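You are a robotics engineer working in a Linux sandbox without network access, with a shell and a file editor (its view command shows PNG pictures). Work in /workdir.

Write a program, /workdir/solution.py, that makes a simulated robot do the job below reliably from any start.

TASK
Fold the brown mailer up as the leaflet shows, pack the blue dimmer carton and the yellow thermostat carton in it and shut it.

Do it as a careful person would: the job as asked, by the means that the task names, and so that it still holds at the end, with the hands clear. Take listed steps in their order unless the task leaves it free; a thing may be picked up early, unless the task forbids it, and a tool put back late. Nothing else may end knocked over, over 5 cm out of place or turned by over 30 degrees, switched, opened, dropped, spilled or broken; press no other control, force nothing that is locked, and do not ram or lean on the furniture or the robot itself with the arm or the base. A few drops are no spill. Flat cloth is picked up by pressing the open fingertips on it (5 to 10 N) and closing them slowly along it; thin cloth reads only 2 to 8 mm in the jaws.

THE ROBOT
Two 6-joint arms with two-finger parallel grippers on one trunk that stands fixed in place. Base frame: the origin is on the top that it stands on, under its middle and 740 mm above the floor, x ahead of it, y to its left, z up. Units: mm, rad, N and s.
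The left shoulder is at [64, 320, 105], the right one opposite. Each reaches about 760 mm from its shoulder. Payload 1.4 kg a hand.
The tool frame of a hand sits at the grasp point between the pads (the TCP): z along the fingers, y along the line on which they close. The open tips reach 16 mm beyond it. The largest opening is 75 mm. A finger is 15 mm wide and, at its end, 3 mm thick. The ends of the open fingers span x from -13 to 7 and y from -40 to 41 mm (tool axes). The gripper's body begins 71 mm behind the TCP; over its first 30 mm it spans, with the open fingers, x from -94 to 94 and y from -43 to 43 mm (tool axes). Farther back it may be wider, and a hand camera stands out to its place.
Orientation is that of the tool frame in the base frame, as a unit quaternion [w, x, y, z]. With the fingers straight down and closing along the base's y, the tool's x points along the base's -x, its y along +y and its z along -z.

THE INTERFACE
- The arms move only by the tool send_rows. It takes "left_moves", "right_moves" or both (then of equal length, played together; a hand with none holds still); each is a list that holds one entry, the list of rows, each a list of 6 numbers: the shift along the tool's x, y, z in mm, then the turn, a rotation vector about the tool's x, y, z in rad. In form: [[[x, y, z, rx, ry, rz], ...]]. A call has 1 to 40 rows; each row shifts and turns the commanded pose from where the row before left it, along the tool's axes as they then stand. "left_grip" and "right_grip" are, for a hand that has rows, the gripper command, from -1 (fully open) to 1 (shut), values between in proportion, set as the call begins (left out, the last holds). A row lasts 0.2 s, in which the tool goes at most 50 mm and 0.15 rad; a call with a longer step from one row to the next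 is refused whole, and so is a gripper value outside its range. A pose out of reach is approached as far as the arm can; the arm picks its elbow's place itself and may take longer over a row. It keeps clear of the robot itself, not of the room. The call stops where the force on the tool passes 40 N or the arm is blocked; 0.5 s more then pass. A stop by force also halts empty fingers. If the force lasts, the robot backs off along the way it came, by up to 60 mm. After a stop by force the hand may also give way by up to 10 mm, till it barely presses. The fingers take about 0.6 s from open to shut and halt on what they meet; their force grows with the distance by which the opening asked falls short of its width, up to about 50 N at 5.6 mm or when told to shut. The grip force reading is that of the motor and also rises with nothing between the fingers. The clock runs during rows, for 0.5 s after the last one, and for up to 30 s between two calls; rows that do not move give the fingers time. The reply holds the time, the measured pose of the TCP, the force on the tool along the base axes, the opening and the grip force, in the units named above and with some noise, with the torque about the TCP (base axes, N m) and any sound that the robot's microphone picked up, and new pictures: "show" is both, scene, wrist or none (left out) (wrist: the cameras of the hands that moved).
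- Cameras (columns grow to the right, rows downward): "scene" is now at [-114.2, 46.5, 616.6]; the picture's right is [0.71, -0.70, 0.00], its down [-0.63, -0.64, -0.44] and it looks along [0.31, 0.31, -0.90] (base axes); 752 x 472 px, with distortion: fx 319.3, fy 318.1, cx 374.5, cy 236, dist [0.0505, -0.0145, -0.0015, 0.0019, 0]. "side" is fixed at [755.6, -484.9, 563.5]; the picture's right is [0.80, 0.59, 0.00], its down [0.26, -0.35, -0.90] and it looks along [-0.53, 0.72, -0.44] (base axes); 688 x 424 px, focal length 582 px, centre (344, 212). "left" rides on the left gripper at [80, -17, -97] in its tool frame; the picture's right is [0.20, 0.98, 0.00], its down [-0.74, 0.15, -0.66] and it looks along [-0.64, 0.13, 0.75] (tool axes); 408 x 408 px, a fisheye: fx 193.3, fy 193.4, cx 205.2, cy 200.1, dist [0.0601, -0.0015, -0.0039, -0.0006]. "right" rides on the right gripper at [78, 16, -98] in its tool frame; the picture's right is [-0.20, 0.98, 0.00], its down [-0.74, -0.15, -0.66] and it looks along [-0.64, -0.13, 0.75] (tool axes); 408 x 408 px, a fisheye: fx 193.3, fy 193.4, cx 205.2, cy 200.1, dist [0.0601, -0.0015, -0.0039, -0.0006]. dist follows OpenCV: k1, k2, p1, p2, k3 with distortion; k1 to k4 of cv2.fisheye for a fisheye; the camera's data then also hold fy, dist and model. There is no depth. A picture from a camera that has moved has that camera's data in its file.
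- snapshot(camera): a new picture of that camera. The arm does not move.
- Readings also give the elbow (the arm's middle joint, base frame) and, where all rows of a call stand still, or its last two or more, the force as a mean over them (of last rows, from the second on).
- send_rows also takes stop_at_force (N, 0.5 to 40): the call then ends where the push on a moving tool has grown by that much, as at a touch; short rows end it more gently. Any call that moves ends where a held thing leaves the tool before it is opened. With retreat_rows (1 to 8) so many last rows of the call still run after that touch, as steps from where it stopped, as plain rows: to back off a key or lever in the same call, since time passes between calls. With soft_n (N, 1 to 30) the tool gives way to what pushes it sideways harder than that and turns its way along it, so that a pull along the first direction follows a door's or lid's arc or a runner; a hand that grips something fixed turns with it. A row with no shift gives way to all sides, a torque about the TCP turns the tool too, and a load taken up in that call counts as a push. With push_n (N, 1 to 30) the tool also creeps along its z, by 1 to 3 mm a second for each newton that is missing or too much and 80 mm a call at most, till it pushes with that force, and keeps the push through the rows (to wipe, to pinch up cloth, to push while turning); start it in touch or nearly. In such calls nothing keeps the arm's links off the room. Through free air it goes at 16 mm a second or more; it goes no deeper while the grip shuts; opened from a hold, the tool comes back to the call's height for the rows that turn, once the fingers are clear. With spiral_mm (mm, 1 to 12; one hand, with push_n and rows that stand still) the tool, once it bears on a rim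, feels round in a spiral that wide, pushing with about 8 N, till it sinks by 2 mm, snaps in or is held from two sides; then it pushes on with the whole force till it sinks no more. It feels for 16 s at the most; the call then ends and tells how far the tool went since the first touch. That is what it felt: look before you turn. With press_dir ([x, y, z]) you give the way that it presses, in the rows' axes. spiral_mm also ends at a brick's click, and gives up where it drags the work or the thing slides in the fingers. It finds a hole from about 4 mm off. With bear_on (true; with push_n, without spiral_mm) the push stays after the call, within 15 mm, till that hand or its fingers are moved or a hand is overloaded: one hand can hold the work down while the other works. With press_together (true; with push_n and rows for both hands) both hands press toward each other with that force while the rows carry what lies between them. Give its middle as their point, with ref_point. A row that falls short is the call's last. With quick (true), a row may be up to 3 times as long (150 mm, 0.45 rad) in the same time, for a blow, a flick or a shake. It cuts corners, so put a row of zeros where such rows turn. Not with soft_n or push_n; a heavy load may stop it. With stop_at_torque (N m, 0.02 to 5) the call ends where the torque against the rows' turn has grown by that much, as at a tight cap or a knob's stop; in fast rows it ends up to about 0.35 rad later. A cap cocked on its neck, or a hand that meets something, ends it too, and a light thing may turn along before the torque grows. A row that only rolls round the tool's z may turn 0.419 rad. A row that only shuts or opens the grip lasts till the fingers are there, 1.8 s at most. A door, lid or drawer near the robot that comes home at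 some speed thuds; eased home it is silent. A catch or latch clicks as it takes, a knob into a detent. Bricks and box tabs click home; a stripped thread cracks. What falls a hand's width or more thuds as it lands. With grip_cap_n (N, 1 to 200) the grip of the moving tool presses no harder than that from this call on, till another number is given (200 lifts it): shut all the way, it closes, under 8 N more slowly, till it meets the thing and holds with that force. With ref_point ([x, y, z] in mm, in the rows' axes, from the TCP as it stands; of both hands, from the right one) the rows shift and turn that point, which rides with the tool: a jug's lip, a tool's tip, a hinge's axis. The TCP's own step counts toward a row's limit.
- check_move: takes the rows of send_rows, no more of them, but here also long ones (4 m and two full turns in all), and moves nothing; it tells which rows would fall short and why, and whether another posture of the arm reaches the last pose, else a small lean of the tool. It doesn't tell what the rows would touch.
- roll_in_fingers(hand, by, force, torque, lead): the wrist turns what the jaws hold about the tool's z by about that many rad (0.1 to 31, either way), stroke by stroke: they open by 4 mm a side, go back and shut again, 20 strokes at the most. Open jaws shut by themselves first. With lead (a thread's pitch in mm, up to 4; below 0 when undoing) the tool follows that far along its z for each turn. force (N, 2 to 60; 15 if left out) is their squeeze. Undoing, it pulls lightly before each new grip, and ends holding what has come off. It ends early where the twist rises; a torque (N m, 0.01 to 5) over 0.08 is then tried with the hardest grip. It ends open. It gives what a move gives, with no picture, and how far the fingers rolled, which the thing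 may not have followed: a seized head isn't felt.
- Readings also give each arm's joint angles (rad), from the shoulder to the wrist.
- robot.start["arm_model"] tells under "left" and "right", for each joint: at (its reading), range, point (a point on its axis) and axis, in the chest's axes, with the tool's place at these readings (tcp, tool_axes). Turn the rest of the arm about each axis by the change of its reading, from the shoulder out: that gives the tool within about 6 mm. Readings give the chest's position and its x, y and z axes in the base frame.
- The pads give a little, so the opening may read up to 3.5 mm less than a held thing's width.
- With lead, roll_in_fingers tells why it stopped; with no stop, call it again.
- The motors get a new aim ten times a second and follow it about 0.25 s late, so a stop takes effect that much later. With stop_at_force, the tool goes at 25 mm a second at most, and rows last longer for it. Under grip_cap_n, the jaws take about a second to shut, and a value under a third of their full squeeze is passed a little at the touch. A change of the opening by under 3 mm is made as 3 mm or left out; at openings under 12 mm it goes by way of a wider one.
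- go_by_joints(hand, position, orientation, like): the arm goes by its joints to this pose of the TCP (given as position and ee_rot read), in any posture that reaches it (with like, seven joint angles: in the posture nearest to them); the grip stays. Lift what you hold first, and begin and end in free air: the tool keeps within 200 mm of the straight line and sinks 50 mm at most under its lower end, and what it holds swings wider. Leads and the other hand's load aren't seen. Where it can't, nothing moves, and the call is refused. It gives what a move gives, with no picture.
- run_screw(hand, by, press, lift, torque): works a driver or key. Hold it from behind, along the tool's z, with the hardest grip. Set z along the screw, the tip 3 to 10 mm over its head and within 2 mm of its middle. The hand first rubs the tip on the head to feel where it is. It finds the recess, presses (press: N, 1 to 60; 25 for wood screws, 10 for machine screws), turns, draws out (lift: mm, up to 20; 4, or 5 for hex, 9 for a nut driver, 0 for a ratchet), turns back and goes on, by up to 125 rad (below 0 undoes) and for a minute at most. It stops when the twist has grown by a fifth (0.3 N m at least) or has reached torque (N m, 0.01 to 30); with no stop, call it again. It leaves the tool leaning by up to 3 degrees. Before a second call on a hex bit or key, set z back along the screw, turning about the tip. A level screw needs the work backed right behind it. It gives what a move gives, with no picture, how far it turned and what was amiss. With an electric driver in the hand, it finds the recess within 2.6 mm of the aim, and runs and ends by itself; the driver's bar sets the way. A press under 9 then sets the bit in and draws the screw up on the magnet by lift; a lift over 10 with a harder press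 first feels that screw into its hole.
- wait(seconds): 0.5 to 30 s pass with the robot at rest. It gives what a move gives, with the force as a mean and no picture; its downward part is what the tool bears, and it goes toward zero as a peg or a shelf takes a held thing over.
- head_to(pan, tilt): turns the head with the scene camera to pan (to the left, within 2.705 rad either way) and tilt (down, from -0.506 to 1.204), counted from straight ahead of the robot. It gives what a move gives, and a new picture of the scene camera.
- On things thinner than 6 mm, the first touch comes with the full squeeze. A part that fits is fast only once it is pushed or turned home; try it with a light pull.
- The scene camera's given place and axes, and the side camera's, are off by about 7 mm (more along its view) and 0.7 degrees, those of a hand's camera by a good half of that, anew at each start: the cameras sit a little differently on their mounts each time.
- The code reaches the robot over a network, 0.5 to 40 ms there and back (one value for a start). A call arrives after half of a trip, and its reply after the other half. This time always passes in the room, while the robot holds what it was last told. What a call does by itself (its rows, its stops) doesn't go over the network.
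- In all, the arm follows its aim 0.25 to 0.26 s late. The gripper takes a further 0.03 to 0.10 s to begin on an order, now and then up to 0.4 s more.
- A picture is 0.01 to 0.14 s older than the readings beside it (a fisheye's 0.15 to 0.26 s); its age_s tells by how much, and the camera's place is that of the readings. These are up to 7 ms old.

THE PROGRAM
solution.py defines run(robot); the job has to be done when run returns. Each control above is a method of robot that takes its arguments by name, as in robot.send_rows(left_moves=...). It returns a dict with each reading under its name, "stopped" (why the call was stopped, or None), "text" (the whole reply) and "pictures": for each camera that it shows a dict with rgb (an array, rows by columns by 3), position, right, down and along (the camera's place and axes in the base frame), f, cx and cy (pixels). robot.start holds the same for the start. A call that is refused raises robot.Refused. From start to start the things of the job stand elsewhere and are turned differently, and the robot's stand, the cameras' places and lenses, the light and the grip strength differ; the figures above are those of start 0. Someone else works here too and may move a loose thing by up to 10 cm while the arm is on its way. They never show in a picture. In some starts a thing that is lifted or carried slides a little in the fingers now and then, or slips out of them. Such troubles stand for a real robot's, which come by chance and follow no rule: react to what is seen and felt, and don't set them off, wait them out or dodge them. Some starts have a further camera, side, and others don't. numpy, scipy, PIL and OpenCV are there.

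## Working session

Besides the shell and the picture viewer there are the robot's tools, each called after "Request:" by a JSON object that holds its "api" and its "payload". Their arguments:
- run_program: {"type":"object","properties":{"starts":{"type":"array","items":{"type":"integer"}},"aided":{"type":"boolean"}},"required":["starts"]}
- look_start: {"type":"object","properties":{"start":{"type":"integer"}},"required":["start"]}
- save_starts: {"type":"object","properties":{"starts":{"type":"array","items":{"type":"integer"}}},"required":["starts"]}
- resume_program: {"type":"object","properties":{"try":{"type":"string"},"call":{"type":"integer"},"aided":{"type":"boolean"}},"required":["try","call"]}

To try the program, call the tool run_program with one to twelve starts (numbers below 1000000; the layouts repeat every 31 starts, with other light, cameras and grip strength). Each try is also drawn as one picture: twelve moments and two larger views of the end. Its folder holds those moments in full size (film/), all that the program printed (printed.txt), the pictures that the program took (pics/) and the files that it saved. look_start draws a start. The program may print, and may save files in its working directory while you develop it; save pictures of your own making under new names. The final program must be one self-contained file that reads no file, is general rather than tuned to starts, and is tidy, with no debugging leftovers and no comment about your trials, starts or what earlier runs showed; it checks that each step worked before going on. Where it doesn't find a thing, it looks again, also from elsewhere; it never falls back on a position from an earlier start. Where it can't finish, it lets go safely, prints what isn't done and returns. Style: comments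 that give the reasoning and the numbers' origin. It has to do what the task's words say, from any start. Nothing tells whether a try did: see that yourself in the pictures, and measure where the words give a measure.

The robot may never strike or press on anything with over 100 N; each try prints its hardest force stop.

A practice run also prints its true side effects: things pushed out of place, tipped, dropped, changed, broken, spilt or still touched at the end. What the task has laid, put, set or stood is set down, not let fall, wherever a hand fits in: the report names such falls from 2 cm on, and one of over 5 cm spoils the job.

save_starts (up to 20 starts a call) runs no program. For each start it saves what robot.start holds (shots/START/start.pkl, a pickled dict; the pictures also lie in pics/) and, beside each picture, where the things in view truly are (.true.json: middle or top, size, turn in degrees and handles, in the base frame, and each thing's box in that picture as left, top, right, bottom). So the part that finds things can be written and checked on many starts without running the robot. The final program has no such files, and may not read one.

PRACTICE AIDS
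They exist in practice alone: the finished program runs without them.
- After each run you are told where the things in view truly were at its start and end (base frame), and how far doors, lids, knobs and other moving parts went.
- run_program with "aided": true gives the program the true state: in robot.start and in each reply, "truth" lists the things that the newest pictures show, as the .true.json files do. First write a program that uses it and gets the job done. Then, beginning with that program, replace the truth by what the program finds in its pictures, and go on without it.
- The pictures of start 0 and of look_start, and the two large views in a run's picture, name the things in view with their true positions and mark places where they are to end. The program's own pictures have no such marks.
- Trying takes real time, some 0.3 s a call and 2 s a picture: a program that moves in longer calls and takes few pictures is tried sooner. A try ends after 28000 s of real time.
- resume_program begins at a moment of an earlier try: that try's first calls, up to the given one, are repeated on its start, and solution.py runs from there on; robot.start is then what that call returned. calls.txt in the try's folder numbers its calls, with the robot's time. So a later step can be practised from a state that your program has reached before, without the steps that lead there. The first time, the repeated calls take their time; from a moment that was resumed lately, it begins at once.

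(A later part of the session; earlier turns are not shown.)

```bash
cd /workdir; cat src/j_job.py
```

```text
# ------------------------------------------------------------------ the job

# The mailer's poses that leave the joints most room: lid to one side while the walls are raised, then away from the robot.
SIDEWAYS = (vec(285, -15, 196 * RAD), vec(285, 15, -16 * RAD))
FACING = (vec(295, 0, -90 * RAD),)
PARKS = ((230, 400), (200, 470), (330, 450), (120, 520), (300, 330))      # ahead and aside
HEAD = vec(-100, 0, 617)
EASY = .3                                # strain that is not worth moving the mailer for


def apart(a, b):
    """How much two poses of the mailer differ, on the scale of strain: 200 mm or 60 degrees count as one."""
    return np.linalg.norm(a[:2] - b[:2]) / 200 + abs(wrap(a[2] - b[2])) / (60 * RAD)


class Step:
    """A part of the job: how it is done, how to tell that it is, and where. Its place has to suit all `trials`."""

    def __init__(self, name, act, done, places=FACING, trials=None, needed=True):
        self.name, self.act, self.done, self.places, self.trials, self.needed = name, act, done, places, trials or [act], needed
        self.tried_at = []

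    def is_open(self, mailer):
        return not self.done(mailer) and (self.needed or len(self.tried_at) < 2)

    def dislike(self, pose):
        """How far a pose is from the ideal; a place where the step has failed more than once counts as farther."""
        failures = sum(np.exp(-(apart(pose, tried) / .25) ** 2) for tried in self.tried_at)
        return min(apart(pose, ideal) for ideal in self.places) / 2 + .4 * max(failures - 1, 0)


class Job:
    def __init__(self, robot):
        self.body = Body(robot)
        self.survey = Survey(self.body)
        self.cartons = [Carton('blue', 'dimmer', (50, 75, 22), 27), Carton('yellow', 'thermostat', (42, 62, 18), -35)]
        self.mailer = self.room = self.obstacles = None
        self.left_to_do = ['find the mailer']

    # -- looking

    def know(self, mailer):
        self.mailer = mailer
        around = [self.room] + [carton for carton in self.cartons if not (carton.packed or carton.lies_in(mailer) or self.holder(carton))]
        self.body.things = around + [mailer]
        self.obstacles = cKDTree(as_balls(around)[:, :3])

    def holder(self, carton):
        return next((arm for arm in self.body.arms if arm.load is carton), None)

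    def others(self):
        """What else may look like card."""
        return self.room.patches

    def park(self, arms, showing, choice=0):
        """Take arms aside, to where they hide least of some points from the head; a later choice takes them elsewhere."""
        things, rays = as_balls(self.body.things), showing - HEAD
        rays /= np.linalg.norm(rays, axis=1)[:, None]
        for arm in sorted(arms, key=lambda arm: -arm.pose()[0][2]):           # the upper hand is the freer one
            options = []
            for k, place in enumerate(PARKS):
                pose = parked(arm, *place)
                balls = arm.balls(arm.nearest(pose)[0], 75)
                to = balls[:, :3] - HEAD
                hidden = (rays @ to.T > np.sqrt((to ** 2).sum(1) - balls[:, 3] ** 2)).any(1).mean()
                options.append((hidden + max(0, 1 - gap_between(balls, things) / 30) + .01 * k, pose))
            options.sort(key=lambda option: option[0])
            pose = options[min(choice, len(options) - 1)][1]
            if np.linalg.norm(arm.aim()[0] - pose[0]) > 10:
                self.body.travel(arm, pose, None if arm.load else 75)

    def look(self, before=None):
        """See where and how the mailer stands, beginning from what is expected, and from what it was `before`."""
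        guesses, found = [self.mailer], []
        for choice in range(3):
            try:
                self.park(self.body.arms, self.mailer.cloud(), choice)
            except Trouble as trouble:
                self.recover(trouble)
            view = self.body.head_view()
            if before or any(self.mailer.angles.values()):
                mailer, sighting = see_mailer(view, guesses, self.others())
            else:                                                        # nothing has been folded yet
                mailer, sighting = follow_mailer(view, find_blank([view]) or self.mailer, self.others())
            doubt, shown = sighting.doubt(mailer)
            found.append((doubt + max(0, .6 - shown), mailer))
            self.body.seen(mailer, doubt, shown)
            if found[-1][0] < .03:
                break
            guesses = [mailer, before or self.mailer]
        doubt, mailer = min(found, key=lambda pair: pair[0])
        if doubt > .15:
            raise Trouble('the mailer cannot be made out')
        self.know(mailer)

    def glance(self):
        """See, past the arms, whether the mailer has been moved. Gives the view, and how far (mm) its corners have gone."""
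        view, before = self.body.head_view(), self.mailer
        mailer, sighting = follow_mailer(view, before, self.others())
        doubt, shown = sighting.doubt(mailer)
        self.body.seen(mailer, doubt, shown)
        if doubt > .05 or shown < .35:
            return view, None
        return view, mailer

    def check_unmoved(self):
        mailer = self.glance()[1]
        if mailer and apart(mailer.pose, self.mailer.pose) > .1:
            self.mailer.pose = mailer.pose
            raise Trouble('the mailer has been moved')

    def look_round(self):
        """Find the blank and what stands round it. The arms hide a part, so the head looks again once they are aside."""
        def views():
            return [self.body.head_view(pan) for pan in (1, -1, 0)]

        first = views()
        blank = find_blank(first) or find_blank([self.body.head_view(pan) for pan in (1.8, .5, -.5, -1.8)])
        if not blank:
            raise Trouble('the mailer is nowhere to be seen')
        self.room = Room(first, [blank])
        self.know(blank)
        self.calibrate(range(3))
        for view in first:
            view.R, view.t = remounted(view.given, self.body.head_shift)
        second = views()
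        self.room = Room(first + second, [follow_mailer(first[-1], blank, ())[0], self.mailer])
        for carton in self.cartons:
            any(carton.find(view, self.room.area(), self.room, self.mailer) for view in second + first)
        self.know(self.mailer)

    def calibrate(self, numbers):
        """Picture the blank with both hands, and with the head before and after, to be sure that it has lain still."""
        for _ in range(3):
            self.park(self.body.arms, self.mailer.cloud())
            self.know(self.glance()[1] or self.mailer)
            shots = {arm: [] for arm in self.body.arms}
            for arm in self.body.arms:
                for number in numbers:
                    pose = survey_pose(arm, self.mailer, number)
                    if self.strain([lambda body, _: body.travel(arm, pose, 75)], 1, lying=False) < 1:
                        self.body.travel(arm, pose, 75)
                        shots[arm].append((self.body.hand_view(arm), arm.joints()))
                self.park([arm], self.mailer.cloud())
            view, mailer = self.glance()
            if mailer and apart(mailer.pose, self.mailer.pose) < .02:
                self.mailer.pose = self.survey.enter(mailer.pose, view, shots)
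                self.body.surveyed(self.survey)
                if min(map(self.survey.count, self.body.arms)) >= 2 * len(self.survey.poses):
                    return
                numbers = [number + len(numbers) for number in numbers]
            elif not mailer:
                self.look()
        if min(map(self.survey.count, self.body.arms)) < 2:
            raise Trouble('the hands\' cameras cannot make out the blank')

    # -- finding the mailer a place

    def strain(self, acts, limit, pose=None, lying=True):
        """Rehearse acts with the mailer at a pose; gives infinity once the strain passes the limit."""
        mailer, rehearsal = self.mailer.copy(), Rehearsal(self.body, self.room, self.obstacles, limit)
        mailer.pose = mailer.pose if pose is None else pose
        try:
            for act in acts:
                if lying:
                    rehearsal.lay(mailer)
                act(rehearsal, mailer)
        except Trouble:
            return np.inf
        return max(rehearsal.strain, EASY)

    def best_place(self, step, limit):
        """The mailer's pose for a step that costs least in strain and in distance from the ideal, if under the limit."""
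        grid = np.mgrid[-90:61:15, -240:241:20, -40:41:10].reshape(3, -1).T * (1, 1, RAD)
        turns = [abs(wrap(ideal[2] - self.mailer.pose[2])) / 40 for ideal in step.places]
        options = [(step.dislike(ideal + off) + turn - min(turns), ideal + off) for ideal, turn in zip(step.places, turns) for off in grid]
        best = None
        for distance, pose in sorted(options, key=lambda option: option[0]):
            if distance + EASY >= limit:
                break
            cost = distance + self.strain(step.trials, limit - distance, pose)
            if cost < limit:
                best, limit = pose, cost
        return best, limit

    def way_to(self, goal):
        """Poses that lead the mailer to a goal, by a detour if else it would sweep things or tip off the table."""
        start, shape = self.mailer.pose, within(self.mailer.pose, self.mailer.cloud())

        def cost(corners):
            total = 0
            for a, b in zip([start] + corners, corners):
                count = int(apart(a, b) * 8) + 1
                for cloud in (placed(between(a, b, u), shape) for u in np.arange(1, count + 1) / count):
                    near = 30 - min(self.obstacles.query(cloud, distance_upper_bound=30)[0].min(), 30)
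                    total += (1 + (near / 8) ** 2 + (max(0, 35 - self.room.support([cloud.mean(0)])) / 8) ** 2) * apart(a, b) / count
            return total

        straight = cost([goal])
        if straight > 1.5 * apart(start, goal) + .3:
            vias = [between(start, goal, u) + (dx, dy, 0) for u in (0, .5, 1) for dx in (-60, 0, 60) for dy in (-120, -60, 0, 60, 120)]
            via = min(vias, key=lambda via: cost([via, goal]))
            if cost([via, goal]) < .8 * straight:
                return [via, goal]
        return [goal]

    def slide(self, goal, failures):
        """One stroke of both hands toward a pose. They slip a little, so it aims a little farther; after a failure, less far."""
        start, angles = self.mailer.pose, self.mailer.angles
        points = [p for p in PRESS_POINTS if (p[1] < 0 or angles['back'] < 15) and (p[1] > -59 or angles['front'] < 15)]
        for u in (1.15, .7, .5, .35, .25, .15)[failures:]:
            for paths in islice(plan_strokes(self.body, self.room, points, start, between(start, goal, u)), 30):
                if self.strain([partial(stroke, paths=paths)], .6, lying=False) < np.inf:
                    self.body.last_look = self.check_unmoved
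                    stroke(self.body, self.mailer, paths)
                    self.mailer.pose = between(start, goal, u * .8)
                    mailer = self.glance()[1]
                    return self.know(mailer) if mailer else self.look()
        raise Trouble('the hands cannot slide the blank')

    def carry(self, corners):
        """Take the mailer along a way, or as much of it as one hand can do."""
        corners = [self.mailer.pose] + corners
        way = [between(a, b, u) for a, b in zip(corners, corners[1:]) for u in np.linspace(0, 1, int(apart(a, b) * 5) + 2)[1:]]
        for count in (len(way), len(way) // 2 + 1, len(way) // 4 + 1):
            acts = [partial(carry, way=way[:count], arm=arm, side=side, x=x)
                    for arm in self.body.arms if not arm.load for side in (arm.side, -arm.side) for x in (45, 0, -45)]
            strains = [self.strain([act], 1.2, lying=False) for act in acts]
            if min(strains) < np.inf:
                return self.perform(acts[np.argmin(strains)])
        raise Trouble('no hand can move the box')

    def place(self, step):
        """Move the mailer till it lies well for a step."""
        def cost():
            return self.strain(step.trials, 1.7) + step.dislike(self.mailer.pose)

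        if self.mailer.angles['lid'] > 22:                               # a lowered lid leaves no wall to take it by
            return
        margin = .15 if self.mailer.angles['front'] > 50 else .25        # carrying is exact, sliding is not
        goal, least = self.best_place(step, min(cost() - margin, 2.5))
        self.body.planned(step, cost(), goal, least)
        failures = 0
        for moves in range(9 if goal is not None else 0):
            try:
                way = self.way_to(goal)
                self.carry(way) if self.mailer.angles['front'] > 50 else self.slide(way[0], failures)
            except Trouble as trouble:
                failures += 1
                self.recover(trouble)
                self.look()
            if cost() < least + margin + .03 * moves or failures > 3:
                break
        if cost() == np.inf:
            raise Trouble(f'there is no room to {step.name}')

    # -- doing

    def recover(self, trouble):
        """Let go of the mailer and back off, the upper hand first: the lower one keeps it from springing away."""
        print(trouble)
        self.body.last_look = None
        for arm in sorted(self.body.arms, key=lambda arm: -arm.pose()[0][2]):
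            if arm.load and not self.body.holds(arm, arm.load.size[0] - 6):
                arm.load = None
            point, R = arm.pose()
            if point[2] < 100 or gap_between(arm.balls(), as_balls([self.mailer])) < 5:
                with suppress(Trouble):
                    self.body.move({arm: (point, R)}, rest=3)
                    if not arm.load:
                        self.body.move({arm: (point, R)}, rest=2, grip={arm: min(arm.opening + 20, 75)}, grip_cap_n=200)
                with suppress(Trouble):
                    self.body.move({arm: (point - 55 * R[:, 2] + 10 * UP, R)}, step=15)

    def perform(self, act):
        before, self.body.last_look = self.mailer.copy(), self.check_unmoved
        try:
            act(self.body, self.mailer)
        except Trouble as trouble:
            self.recover(trouble)
        self.body.last_look = None
        self.look(before)

    def find_carton(self, carton):
        pan = 0 if carton.pose is None else np.arctan2(carton.pose[1], carton.pose[0] - HEAD[0])
        for choice, pans in enumerate(([pan], [pan, 1, -1], [0, 1.8, -1.8])):
            self.park(self.body.arms, carton.cloud() if carton.pose is not None else self.mailer.cloud(), choice)
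            if any(carton.find(self.body.head_view(pan), self.room.area(), self.room, self.mailer) for pan in pans):
                return self.know(self.mailer)
        raise Trouble(f'the {carton.name} is nowhere to be seen')

    def fetch(self, carton):
        """Pick a carton up. The hand's own camera has the last word on where it lies."""
        self.find_carton(carton)
        for _ in range(3):
            grasps = [(arm, carton.pose + (0, 0, turn)) for arm in self.body.arms for turn in (0, np.pi)]
            leans = []
            for arm, carton.pose in grasps:
                poses = [Hand(self.body, arm, carton, 1).pose(z * UP, CARRYING) for z in (10, 62)]
                leans.append(max(arm.nearest(pose)[1] for pose in poses) - .1 * min(arm.room(poses), .3))
            arm, carton.pose = grasps[np.argmin(leans)]
            hand, expected = over_carton(self.body, carton, arm), carton.pose
            around = placed(expected, [(130 * cosd(a), 130 * sind(a), 20) for a in range(0, 360, 45)])
            if not carton.find(self.body.hand_view(arm), around, self.room, self.mailer):
                self.find_carton(carton)
                continue
            carton.pose[2] = expected[2] + wrap(2 * (carton.pose[2] - expected[2])) / 2
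            self.body.carton_seen(carton, expected)
            if apart(carton.pose, expected) < .3:
                return take_carton(hand, carton)
        raise Trouble(f'the {carton.name} is not where it was seen')

    def pack(self, carton, body, mailer):
        arm = self.holder(carton)
        if not arm:
            body.last_look = None
            self.fetch(carton)
            arm, body.last_look = self.holder(carton), self.check_unmoved
        self.know(mailer)
        hand, berth = Hand(body, arm, mailer, 1), vec(carton.berth, 0, 3)
        hand.reach(berth + vec(0, -6, 93), CARRYING, None)
        if not body.holds(arm, carton.size[0] - 6):
            raise Trouble(f'the {carton.name} has slipped out')
        set_down(hand, berth)
        carton.pose = np.r_[placed(mailer.pose, berth)[:2], mailer.pose[2]]
        self.find_carton(carton)
        carton.packed = carton.lies_in(mailer)

    def stages(self):
        """The leaflet's steps. Within a stage, one that has come undone is done again."""
        def past(angle, *names):
            return lambda mailer: all(mailer.angles[name] > angle for name in names)

        def ears_in(side):
            *ears, outer = side_creases(side)[:3]                        # a raised outer wall hides them
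            return lambda mailer: past(55, *ears)(mailer) or past(30, outer)(mailer)

        def creased(side):
            return lambda mailer: sum(mailer.angles[name] for name in side_creases(side)[2:]) > 45

        def over_box(body, mailer):
            for arm in body.arms:
                Rehearsal.lay(body, mailer)
                Hand(body, arm, mailer, 1).reach(vec(0, -6, 96), CARRYING)

        yield [Step('raise the back wall', raise_back_wall, past(62, 'back'), SIDEWAYS, [raise_back_wall, raise_front_wall]),
               Step('raise the front wall', raise_front_wall, past(62, 'front'), SIDEWAYS),
               Step('press the front wall home', raise_front_wall, past(78, 'front'), SIDEWAYS, needed=False)]
        # The side that has less room comes first: creased, it is shorter.
        sides = sorted((1, -1), key=lambda side: self.obstacles.query(vec(295, -200 * side, 0))[0])
        word = {1: 'right', -1: 'left'}
        yield ([Step(f'fold the {word[s]} ears in', partial(fold_ears, side=s), ears_in(s)) for s in sides]
               + [Step(f'crease the {word[s]} side wall', partial(crease_side, side=s), creased(s)) for s in sides]
               + [Step('right the long walls', partial(right_walls, side=sides[1]), past(77, 'front', 'back'), needed=False)]
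               + [Step(f'roll the {word[s]} side wall over', partial(roll_side, side=s), lambda mailer, s=s: s in mailer.locked) for s in sides])
        yield [Step(f'pack the {carton.name}', partial(self.pack, carton), lambda _, carton=carton: carton.packed, trials=[over_box])
               for carton in self.cartons]
        shutting = [lower_lid, tuck_in, press_shut]
        yield [Step('fold the wings and the tuck', fold_lid_flaps, lambda mailer: past(75, 'wing+', 'wing-')(mailer) and past(35, 'tuck')(mailer),
                    trials=[fold_lid_flaps, *shutting])]
        # Left to itself the lid springs back to under 55 degrees; only a tuck that is inside the front wall holds it lower.
        yield [Step('lower the lid', lower_lid, past(22, 'lid'), trials=shutting),
               Step('tuck the lid in', tuck_in, past(60, 'lid')), Step('press the lid shut', press_shut, past(84, 'lid'))]

    def do(self):
        self.look_round()
        self.place(next(self.stages())[0])
        self.calibrate(range(3, 6))
        self.work()

    def work(self):
        stages = list(self.stages())
        for k, stage in enumerate(stages):
            while step := next((step for step in stage if step.is_open(self.mailer)), None):
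                self.left_to_do = [step.name for step in stage if step.needed and step.is_open(self.mailer)]
                self.left_to_do += [step.name for later in stages[k + 1:] for step in later if step.needed]
                if len(step.tried_at) == 5:
                    raise Trouble(f'could not {step.name}')
                self.place(step)
                step.tried_at.append(self.mailer.pose)
                self.body.begin(step)
                self.perform(step.act)

    def give_up(self, trouble):
        """Put back what is held and take the hands away."""
        self.recover(trouble)
        for arm in self.body.arms:
            with suppress(Trouble):
                if arm.load:
                    hand = Hand(self.body, arm, arm.load, 1)
                    hand.reach(90 * UP, CARRYING, None)
                    set_down(hand, arm.load.foot * UP)
                if self.mailer:
                    self.park([arm], self.mailer.cloud())
        print('Not done:', '; '.join(self.left_to_do))


def run(robot):
    job = Job(robot)
    try:
        job.do()
        print('The mailer is folded, packed and shut.')
    except Trouble as trouble:
        job.give_up(trouble)
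```

```bash
cd /workdir; cat src/c_arm.py; cat tmp/src_084/g_side.py | sed -n 60,175p
```

```text
# ------------------------------------------------------------------ moving

MOST_LEAN = 20 * RAD


class Arm:
    """One arm. A `pose` is (fingertip middle, tool axes) as they truly lie in the base frame."""

    def __init__(self, name, start):
        self.name, self.side = name, 1 if name == 'right' else -1
        self.shoulder = vec(60, -300 * self.side, 105)
        self.offset = np.zeros(9)              # true less read: six joint angles, the shoulder's place
        self.load = None                       # the carton that it holds
        self.astray = False                    # whether its command is only roughly known
        self.read(start)
        self.command = self.reading
        view = View(start['pictures'][name])
        p, R = self.reading
        self.given_mount = self.mount = (R.T @ view.R, R.T @ (view.t - p))

    def read(self, reply):
        if self.name + '_position' in reply:
            self.reading = (vec(*reply[self.name + '_position']), from_quat(reply[self.name + '_ee_rot']))
            self.force = vec(*reply.get(self.name + '_mean force', reply[self.name + '_wrist_force']))
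            self.opening, self.posture = reply[self.name + '_gripper_width'], reply[self.name + '_joint angles']

    def joints(self, read=None):
        return inverse(*(read or self.reading), self.shoulder)[0]

    def true_tcp(self, q, offset):
        return forward(q + offset[:6], self.shoulder + offset[6:])

    def pose_at(self, q):
        p, R = self.true_tcp(q, self.offset)
        return p + R @ TIP, R

    def pose(self):
        return self.pose_at(self.joints())

    def aim(self):
        return self.pose_at(self.joints(self.command))

    def solve(self, pose):
        """The joint readings that put the hand at a pose, and their room (rad) to the limits;
        200 mm between the hand and the robot's body count as one radian."""
        p, R = pose[0] - pose[1] @ TIP, pose[1]
        q, stretch = inverse(p, R, self.shoulder + self.offset[6:])
        q = q - self.offset[:6]
        return q, min(stretch, self.joint_room(q))

    def nearest(self, pose):
        """The joint readings for a pose. Where the joints lack room for it, the fingertips keep their place and
        the hand leans as little as will do; that lean (rad) is given too."""
        point, R = pose
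        lean = np.zeros(3)
        for _ in range(6):
            q, room = self.solve((point, rot(lean) @ R))
            if room > .02 or np.linalg.norm(lean) > MOST_LEAN:
                break
            slope = vec(*(self.solve((point, rot(lean + e) @ R))[1] - room for e in np.eye(3) * .01)) / .01
            lean += slope * (.03 - room) / (slope @ slope + 1e-3)
        return q, np.linalg.norm(lean) if room > .02 else np.inf

    def joint_room(self, q):
        out = 20 + np.sin(np.cumsum(q[1:4])) @ (264, 252, 74)           # right over the shoulder, the wrist would swing the arm round
        return min((q - JOINT_LOW).min(), (JOINT_HIGH - q).min(), body_gap(q, self.shoulder) / 200, (out - 36) / 200)

    def balls(self, q=None, opening=None):
        q = self.joints() if q is None else q
        balls = arm_balls(q + self.offset[:6], self.shoulder + self.offset[6:], self.opening if opening is None else opening)
        return np.vstack([balls, [*balls[:4, :3].mean(0), 40]]) if self.load else balls

    def room(self, poses):
        return min(self.solve(pose)[1] for pose in poses)

    def loaded(self, pose, force):
        """The pose to command so that the fingertips, at `pose`, press with `force` (N). The joints are
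        springs; across the fingers the hand gives 5 mm for each newton, far too much to leave out."""
        q = self.solve(pose)[0]
        tip = self.pose_at(q)[0]
        torque = np.array([(self.pose_at(q + e)[0] - tip) @ force for e in np.eye(6) * 1e-4]) / 1e-4
        bend = torque / JOINT_STIFFNESS
        # An arm that stays much over 100 mm behind its command counts as blocked.
        return self.pose_at(q + bend * min(1, 85 / (np.linalg.norm(self.pose_at(q + bend)[0] - tip) + 1e-9)))

    def camera_at(self, q, offset):
        p, R = self.true_tcp(q, offset)
        return R @ self.mount[0], p + R @ self.mount[1]


def parked(arm, ahead, aside):
    return vec(ahead, -arm.side * aside, 110), tool(10, -arm.side * 30, 180)


def as_balls(things):
    return np.pad(np.vstack([thing.cloud() for thing in things]), ((0, 0), (0, 1)))


def too_long(a, b):
    return np.linalg.norm(b[0] - a[0]) > 48 or np.linalg.norm(rotvec(a[1].T @ b[1])) > .145


def part_way(a, b, u):
    return a[0] + (b[0] - a[0]) * u, a[1] @ rot(rotvec(a[1].T @ b[1]) * u)


def find_route(arm, first, last, opening, obstacles):
    """Joint angles that lead from first to last clear of the table and of the obstacles (balls), or None.
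    The way keeps 20 mm from everything, but for its ends, which may lie nearer."""
    def clearance(q):
        balls = arm.balls(q, opening)
        return min(gap_between(balls, obstacles), (balls[:, 2] - balls[:, 3]).min() - 3), balls[0, :3]

    ends = [clearance(first), clearance(last)]

    def free(a, b):
        steps = np.linspace(0, 1, int(abs(b - a).max() / .05) + 3)[1:]
        for u in steps[np.argsort(abs(steps - .5))]:
            q = a + (b - a) * u
            gap, tip = clearance(q)
            need = min(20, *(least - 3 + .25 * np.linalg.norm(tip - end) for least, end in ends))
            if gap < need or arm.joint_room(q) < 0 or q[2] < .4:          # under 0.4 the elbow is about to straighten
                return False
        return True

    # Two trees grow from the ends, at random and ever wider, till they meet.
    random, trees = np.random.default_rng(0), ([[first]], [[last]])
    if free(first, last):
        return [last]
    for k in range(400):
        own, other = trees[k % 2], trees[1 - k % 2]
        q = first + (last - first) * random.random() + random.normal(size=6) * min(.15 + k / 200, .7) * vec(1, 1, 1, 1, .6, .6)
        way = min(own, key=lambda way: abs(way[-1] - q).max())
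        q = np.clip(way[-1] + (q - way[-1]) * min(1, .5 / abs(q - way[-1]).max()), JOINT_LOW + .05, JOINT_HIGH - .05)
        if free(way[-1], q):
            own.append(way + [q])
            for rest in sorted(other, key=lambda way: abs(way[-1] - q).max())[:2]:
                if free(q, rest[-1]):
                    way = (own[-1] + rest[::-1])[::1 - k % 2 * 2]
                    short = [first]
                    while len(way) > 1:
                        way = way[next((i for i in range(len(way) - 1, 1, -1) if free(way[0], way[i])), 1):]
                        short.append(way[0])
                    return short[1:]
    return None


class Body:
    """Both arms and the cameras. `things` are what they have to keep clear of; each gives a cloud() of points."""

    rehearses = False

    def __init__(self, robot):
        self.robot, self.things, self.clicks = robot, [], 0
        self.head_shift = np.zeros(6)          # how the head's camera sits off on its mount
        self.last_look = None                  # is called once, when the hands have travelled and are about to touch
        self.left, self.right = self.arms = [Arm(name, robot.start) for name in ('left', 'right')]

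    def take(self, reply):
        for arm in self.arms:
            arm.read(reply)
        self.clicks += (reply.get('heard') or '').count('click')
        return reply

    def other(self, arm):
        return self.left if arm is self.right else self.right

    def balls(self):
        return np.vstack([arm.balls() for arm in self.arms])

    def wait(self, seconds):
        self.take(self.robot.wait(seconds=seconds))

    def move(self, paths, step=25, rest=1, grip=None, **options):
        """Take each arm of `paths` straight through its poses, at `step` mm a row, then stand for `rest` rows."""
        check, self.last_look = self.last_look, None
        if check:
            check()
        paths = {arm: list(p) if isinstance(p, list) else [p] for arm, p in paths.items()}
        legs = max(1, *map(len, paths.values()))
        paths = {arm: ([arm.aim()] + p + (p[-1:] or [arm.aim()]) * legs) for arm, p in paths.items()}
        track = {arm: [] for arm in paths}
        for k in range(legs):
            n = max(max(np.linalg.norm(p[k + 1][0] - p[k][0]) / step,
                        np.linalg.norm(rotvec(p[k][1].T @ p[k + 1][1])) / .11) for p in paths.values())
            for arm, p in paths.items():
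                for u in np.linspace(0, 1, max(1, int(np.ceil(n))) + 1)[1:]:
                    q, lean = arm.nearest(part_way(p[k], p[k + 1], u))
                    if lean > MOST_LEAN and (u == 1 or not track[arm]):
                        raise Trouble(f'the {arm.name} hand cannot reach {p[k + 1][0].round()}')
                    track[arm].append(q if lean <= MOST_LEAN else track[arm][-1])
        self.send(track, rest, grip or {}, options)

    def travel(self, arm, pose, opening):
        """Take an arm through free air to a pose, round whatever is in the way. An opening of None keeps the grip."""
        q, (goal, lean) = arm.joints(arm.command), arm.nearest(pose)
        obstacles = np.vstack([self.other(arm).balls(), as_balls(self.things)])
        route = lean < MOST_LEAN and find_route(arm, q, goal, max(opening or 0, arm.opening), obstacles)
        if not route:
            raise Trouble(f'the {arm.name} hand has no way to {pose[0].round()}')
        track = []
        for corner in route:
            fine = q + (corner - q) * np.linspace(0, 1, 9)[:, None]
            ends = [forward(angles, arm.shoulder) for angles in fine]
            rows = 8 * max(max(np.linalg.norm(b - a) / 30, np.linalg.norm(rotvec(A.T @ B)) / .12)
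                           for (a, A), (b, B) in zip(ends, ends[1:]))
            track += list(q + (corner - q) * np.linspace(0, 1, int(rows) + 2)[1:, None])
            q = corner
        self.send({arm: track}, 1, {} if opening is None else {arm: opening}, {})

    def send(self, track, rest, grip, options):
        for arm, width in grip.items():
            options[arm.name + '_grip'] = float(np.clip(1 - width / 37.5, -1, 1))
        self.play({arm: [forward(q, arm.shoulder) for q in angles + angles[-1:] * rest] for arm, angles in track.items()}, options)

    def anchor(self, arm):
        """Rows count on from the commanded pose, which a stop leaves up to 20 mm and 6 degrees from the one that is read.
        Only go_by_joints sets it outright."""
        with suppress(self.robot.Refused):
            reply = self.robot.go_by_joints(hand=arm.name, position=arm.command[0].tolist(),
                                            orientation=to_quat(arm.command[1]).tolist(), like=list(arm.posture))
            arm.astray = bool(self.take(reply)['stopped'])

    def play(self, track, options):
        """Send poses, as the arms read them, as rows."""
        for arm in track:
            if arm.astray:
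                self.anchor(arm)
        track, k = {arm: [arm.command] + poses for arm, poses in track.items()}, 1
        while k < len(next(iter(track.values()))):
            if any(too_long(*poses[k - 1:k + 1]) for poses in track.values()):
                for poses in track.values():
                    poses.insert(k, part_way(*poses[k - 1:k + 1], .5))
            else:
                k += 1
        for first in range(1, k, 40):
            for arm, poses in track.items():
                rows = []
                for p, R in poses[first:first + 40]:
                    p0, R0 = arm.command
                    rows.append(np.r_[R0.T @ (p - p0), rotvec(R0.T @ R)].round(6).tolist())
                    arm.command = (p, R)
                options[arm.name + '_moves'] = [rows]
            try:
                reply = self.take(self.robot.send_rows(**options))
            except self.robot.Refused as refusal:
                reply = {'stopped': str(refusal)}
            if reply['stopped']:
                meant = {arm: track.get(arm) or [arm.command] * k for arm in self.arms}
                for arm in self.arms:                                     # a stop unloads both arms
                    arm.command, arm.astray = arm.reading, True
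                # Card that slides between the fingers counts as lost, though it is meant to slide: take up the push and go on.
                slid = re.search(r'row (\d+).*left the tool', reply['stopped'])
                if not slid or any(arm.load for arm in self.arms):
                    raise Trouble(reply['stopped'])
                row = min(first + int(slid[1]) - 1, k - 1)
                return self.play({arm: [part_way(arm.reading, poses[row], u) for u in (.3, .6, .85)] + poses[row:]
                                  for arm, poses in meant.items()}, options)
            if 'out of reach' in reply['text']:                           # a row that only grazes a limit is left out
                short = re.search(r'row (\d+): .*short by ([\d.]+) mm', reply['text'])
                row = first + int(short[1]) - 1 if short else k
                for arm, poses in track.items():
                    arm.command, arm.astray = poses[row - 1] if short else arm.reading, True
                if not short or float(short[2]) > 15:
                    raise Trouble('a hand fell short of its way')
                return self.play({arm: poses[row + 2:] for arm, poses in track.items()}, options)

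    def holds(self, arm, least=.8):
        """Shut jaws read 0 when they are empty, and 1.9 on one layer of card."""
        return arm.opening > least

    def where(self, arm, expected):
        return arm.pose()[0]

    def touch(self, poses, known=True):
        """Lower hands till they bear on what should lie right under them at `poses`. Where its height is known, correct
        the arms' heights by it: pictures fix the height only to 4 mm, more than the card is thick."""
        def lowered(by):
            return {arm: (p - by * UP, R) for arm, (p, R) in poses.items()}

        self.move(lowered(-8), step=12, rest=0)
        for depth in (10, 16):
            self.move(lowered(depth), step=5, rest=2)
            # A free hand rests within 2 mm of its aim; 4.5 mm above it, it presses with about 5 N.
            landed = [arm for arm in poses if arm.pose()[0][2] - arm.aim()[0][2] > 4.5]
            if len(landed) == len(poses):
                break
        for arm in landed if known else ():
            arm.offset[8] -= arm.pose()[0][2] - poses[arm][0][2]
        return landed

    def head_view(self, pan=0):
        """A new picture of the head's camera, nearly as far down as it looks."""
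        reply = self.take(self.robot.head_to(pan=float(pan), tilt=1.15))
        view = View(reply['pictures']['scene'], np.vstack([self.balls(), MAST, FEET]))
        view.R, view.t = remounted(view.given, self.head_shift)
        return view

    def hand_view(self, arm):
        """A new picture of a hand's camera, placed by the calibrated arm."""
        view = View(self.robot.snapshot(camera=arm.name)['pictures'][arm.name])
        view.R, view.t = arm.camera_at(arm.joints(), arm.offset)
        return view

    hand.reach(vec(175, -40, 65), front[1])
    with floor_held(hand.partner()):
        for end, name, attitudes in zip((-1, 1), side_creases(side), (front, back)):
            if mailer.angles[name] < 70:
                first = min(mailer.angles[name], 0)
                hand.go((vec(178, 50 * end, 50), attitudes[0]), swept(end, first, attitudes[0], 80, 22),
                        swept(end, first, attitudes[0], 44, 22), step=20, rest=0)
                # A finger that lags is drawn toward the crease, where it has less leverage and lags still more.
                hand.follow(*(swept(end, a, attitude, force=3) for a, attitude in zip(angles, attitudes)), step=10)
                body.wait(2)
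                hand.go(swept(end, 105, attitudes[4]), (vec(125, 8 * end, 52), attitudes[3]), (vec(175, 10, 60), back[0]), step=18, rest=0)
                mailer.angles[name] = 82


def right_walls(body, mailer, side):
    """Push the front and back walls upright again: a crease sticks anywhere within 18 degrees short of its rest."""
    hand, low, ahead = hand_at(body, mailer, side), (50, 180, -90, 0), (40, 130, -90, 0)
    hand.reach(vec(165, 135, 105), low)
    with floor_held(hand.partner()):
        hand.go((vec(112, 135, 105), low), rest=0)
        hand.go((vec(112, 62, 108), low), step=12)
        body.note('back')
        hand.go((vec(112, 110, 105), low), (vec(170, 110, 105), low), (vec(160, -70, 105), ahead), (vec(85, -110, 60), ahead),
                (vec(75, -100, 48), ahead), rest=0)
        hand.go((vec(75, -60, 50), ahead, vec(0, 2, 0)), step=10)
        body.note('front')
        hand.go((vec(80, -95, 52), ahead), (vec(130, -110, 85), ahead), rest=0)
    mailer.angles.update(back=86, front=86)


def crease_side(body, mailer, side):
    """Break the two creases at the top of a side wall, which would be too stiff to roll: lift the side flap, take it
    by the inner wall and bend that up. A thrust along the outer wall makes the farther crease give as well."""
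    outer, inner, upright = Crease((93.3, -12), (1, 0)), Crease((161, -12), (1, 0)), (4, 180, -90, 3)

    def gripped(lift, angle):
        return outer.at(lift, 67) + outer.ray(angle) * 31, (90 - angle, 180, -90, 8)

    hand = hand_at(body, mailer, side)
    hand.reach(inner.at(0, 85) + 45 * UP, upright)
    with floor_held(hand.partner()):
        prise(hand, inner, 62, upright, 52, 11, 3)
        body.note('prised')
        take_edge(hand, inner, 62, gripped(0, 38)[1], 31, 'inner wall')
        for lift, angle, thrust in ((12, 55, 6), (25, 75, 15), (38, 95, 15), (48, 110, 12), (30, 112, 0), (10, 112, 0)):
            hand.go((*gripped(lift, angle), -outer.ray(lift) * thrust), step=10)
            body.note(f'twisted {lift} {angle}')
        point, attitude = gripped(22, 76)
        hand.go((point, attitude), step=12, rest=0)
        hand.go((point + vec(20, 0, 0), attitude), opening=45, rest=2)
        hand.go((point + vec(40, 0, 45), attitude))
    mailer.angles.update(zip(side_creases(side)[2:], (20, 30, 20)))


def roll_over(hand):
    """Push the outer wall up; then one finger keeps it there, and the other rolls the inner wall down over the ears."""
    outer, low = Crease((93.3, -15), (1, 0)), (50, 180, -90, 8)
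    hand.go((outer.at(0, 90) + 14 * UP, low), (outer.at(0, 76) + 9 * UP, low), (outer.at(0, 56) + 9 * UP, low), step=10, rest=0)
    hand.go(*(outer.push(a, 55, low, 4) for a in (35, 55, 72)), (vec(116, -15, 70), low), (vec(106, -15, 84), low), step=10)
    hand.body.note('up')
    # The jaws open with the leading finger on the inner wall, which yields; on the outer wall it would stick. That finger
    # stays within 20 mm of the wall's top at first: there the first of the two creases bears much the greater moment.
    for opening, x, z, tilt, push, down in (
            (34, 130, 58, 45, 1, 0), (34, 105, 57, 45, 5, 3), (34, 96, 50, 45, 4, 8), (30, 96, 46, 33, 3, 9), (30, 96, 42, 22, 3, 8),
            (48, 95, 38, 14, 3, 2), (38, 95, 26, 8, 3, 3), (31, 96, 18, 3, 0, 5), (26, 96, 13, 0, 0, 6)):
        hand.go((vec(x, -15, z), (tilt, 180, -90, 15), vec(-push, 0, -down)), opening=opening, step=8, rest=2)


def latch(hand):
    """Get the inner wall's two tabs into their slots. They drag on the floor and have to lift the wall by 3 mm, against the
    fingers' friction; only a hard pinch at the very foot does that. A light one, stroked down, then draws them in."""
    def at(z):
        return vec(90, -15, z), ASTRIDE

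    for _ in range(3):
        hand.go(at(14), step=15, rest=0)
        hand.go(at(14), opening=0, rest=5)
        if hand.arm.opening < 12:                     # three layers of card read 9
            break
        hand.go(at(4), opening=hand.arm.opening + 8, rest=2)
    hand.go(at(14), opening=0, rest=3, grip_cap_n=7)
    hand.go(at(-8), step=3, rest=2)
    hand.go(at(12), opening=30, rest=2, grip_cap_n=200)
    hand.go(at(85), rest=0)
    hand.go(at(78), opening=0, rest=2)
    hand.go(at(66), (*at(66), -18 * UP), step=5, rest=2)
    hand.go(at(66), at(90), step=15)


def roll_side(body, mailer, side):
    """Roll a side wall over and latch it. It is fast when its tabs click, or when it has stood by itself and is pressed again."""
    outer, top, inner = side_creases(side)[2:]
    hand, clicks = hand_at(body, mailer, side), body.clicks
    standing = mailer.angles[outer] > 78 and mailer.angles[top] + mailer.angles[inner] > 140
    hand.reach(*((vec(86, -15, 90), ASTRIDE, 50) if standing else (vec(218, -15, 52), (50, 180, -90, 8))))
    with (wall_held if mailer.locked else walls_drawn)(hand.partner()):
        if not standing:
            roll_over(hand)
        latch(hand)
    mailer.angles.update({outer: 90, top: 80, inner: 100})
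    if standing or body.clicks > clicks or body.rehearses:
        mailer.lock(side)
```

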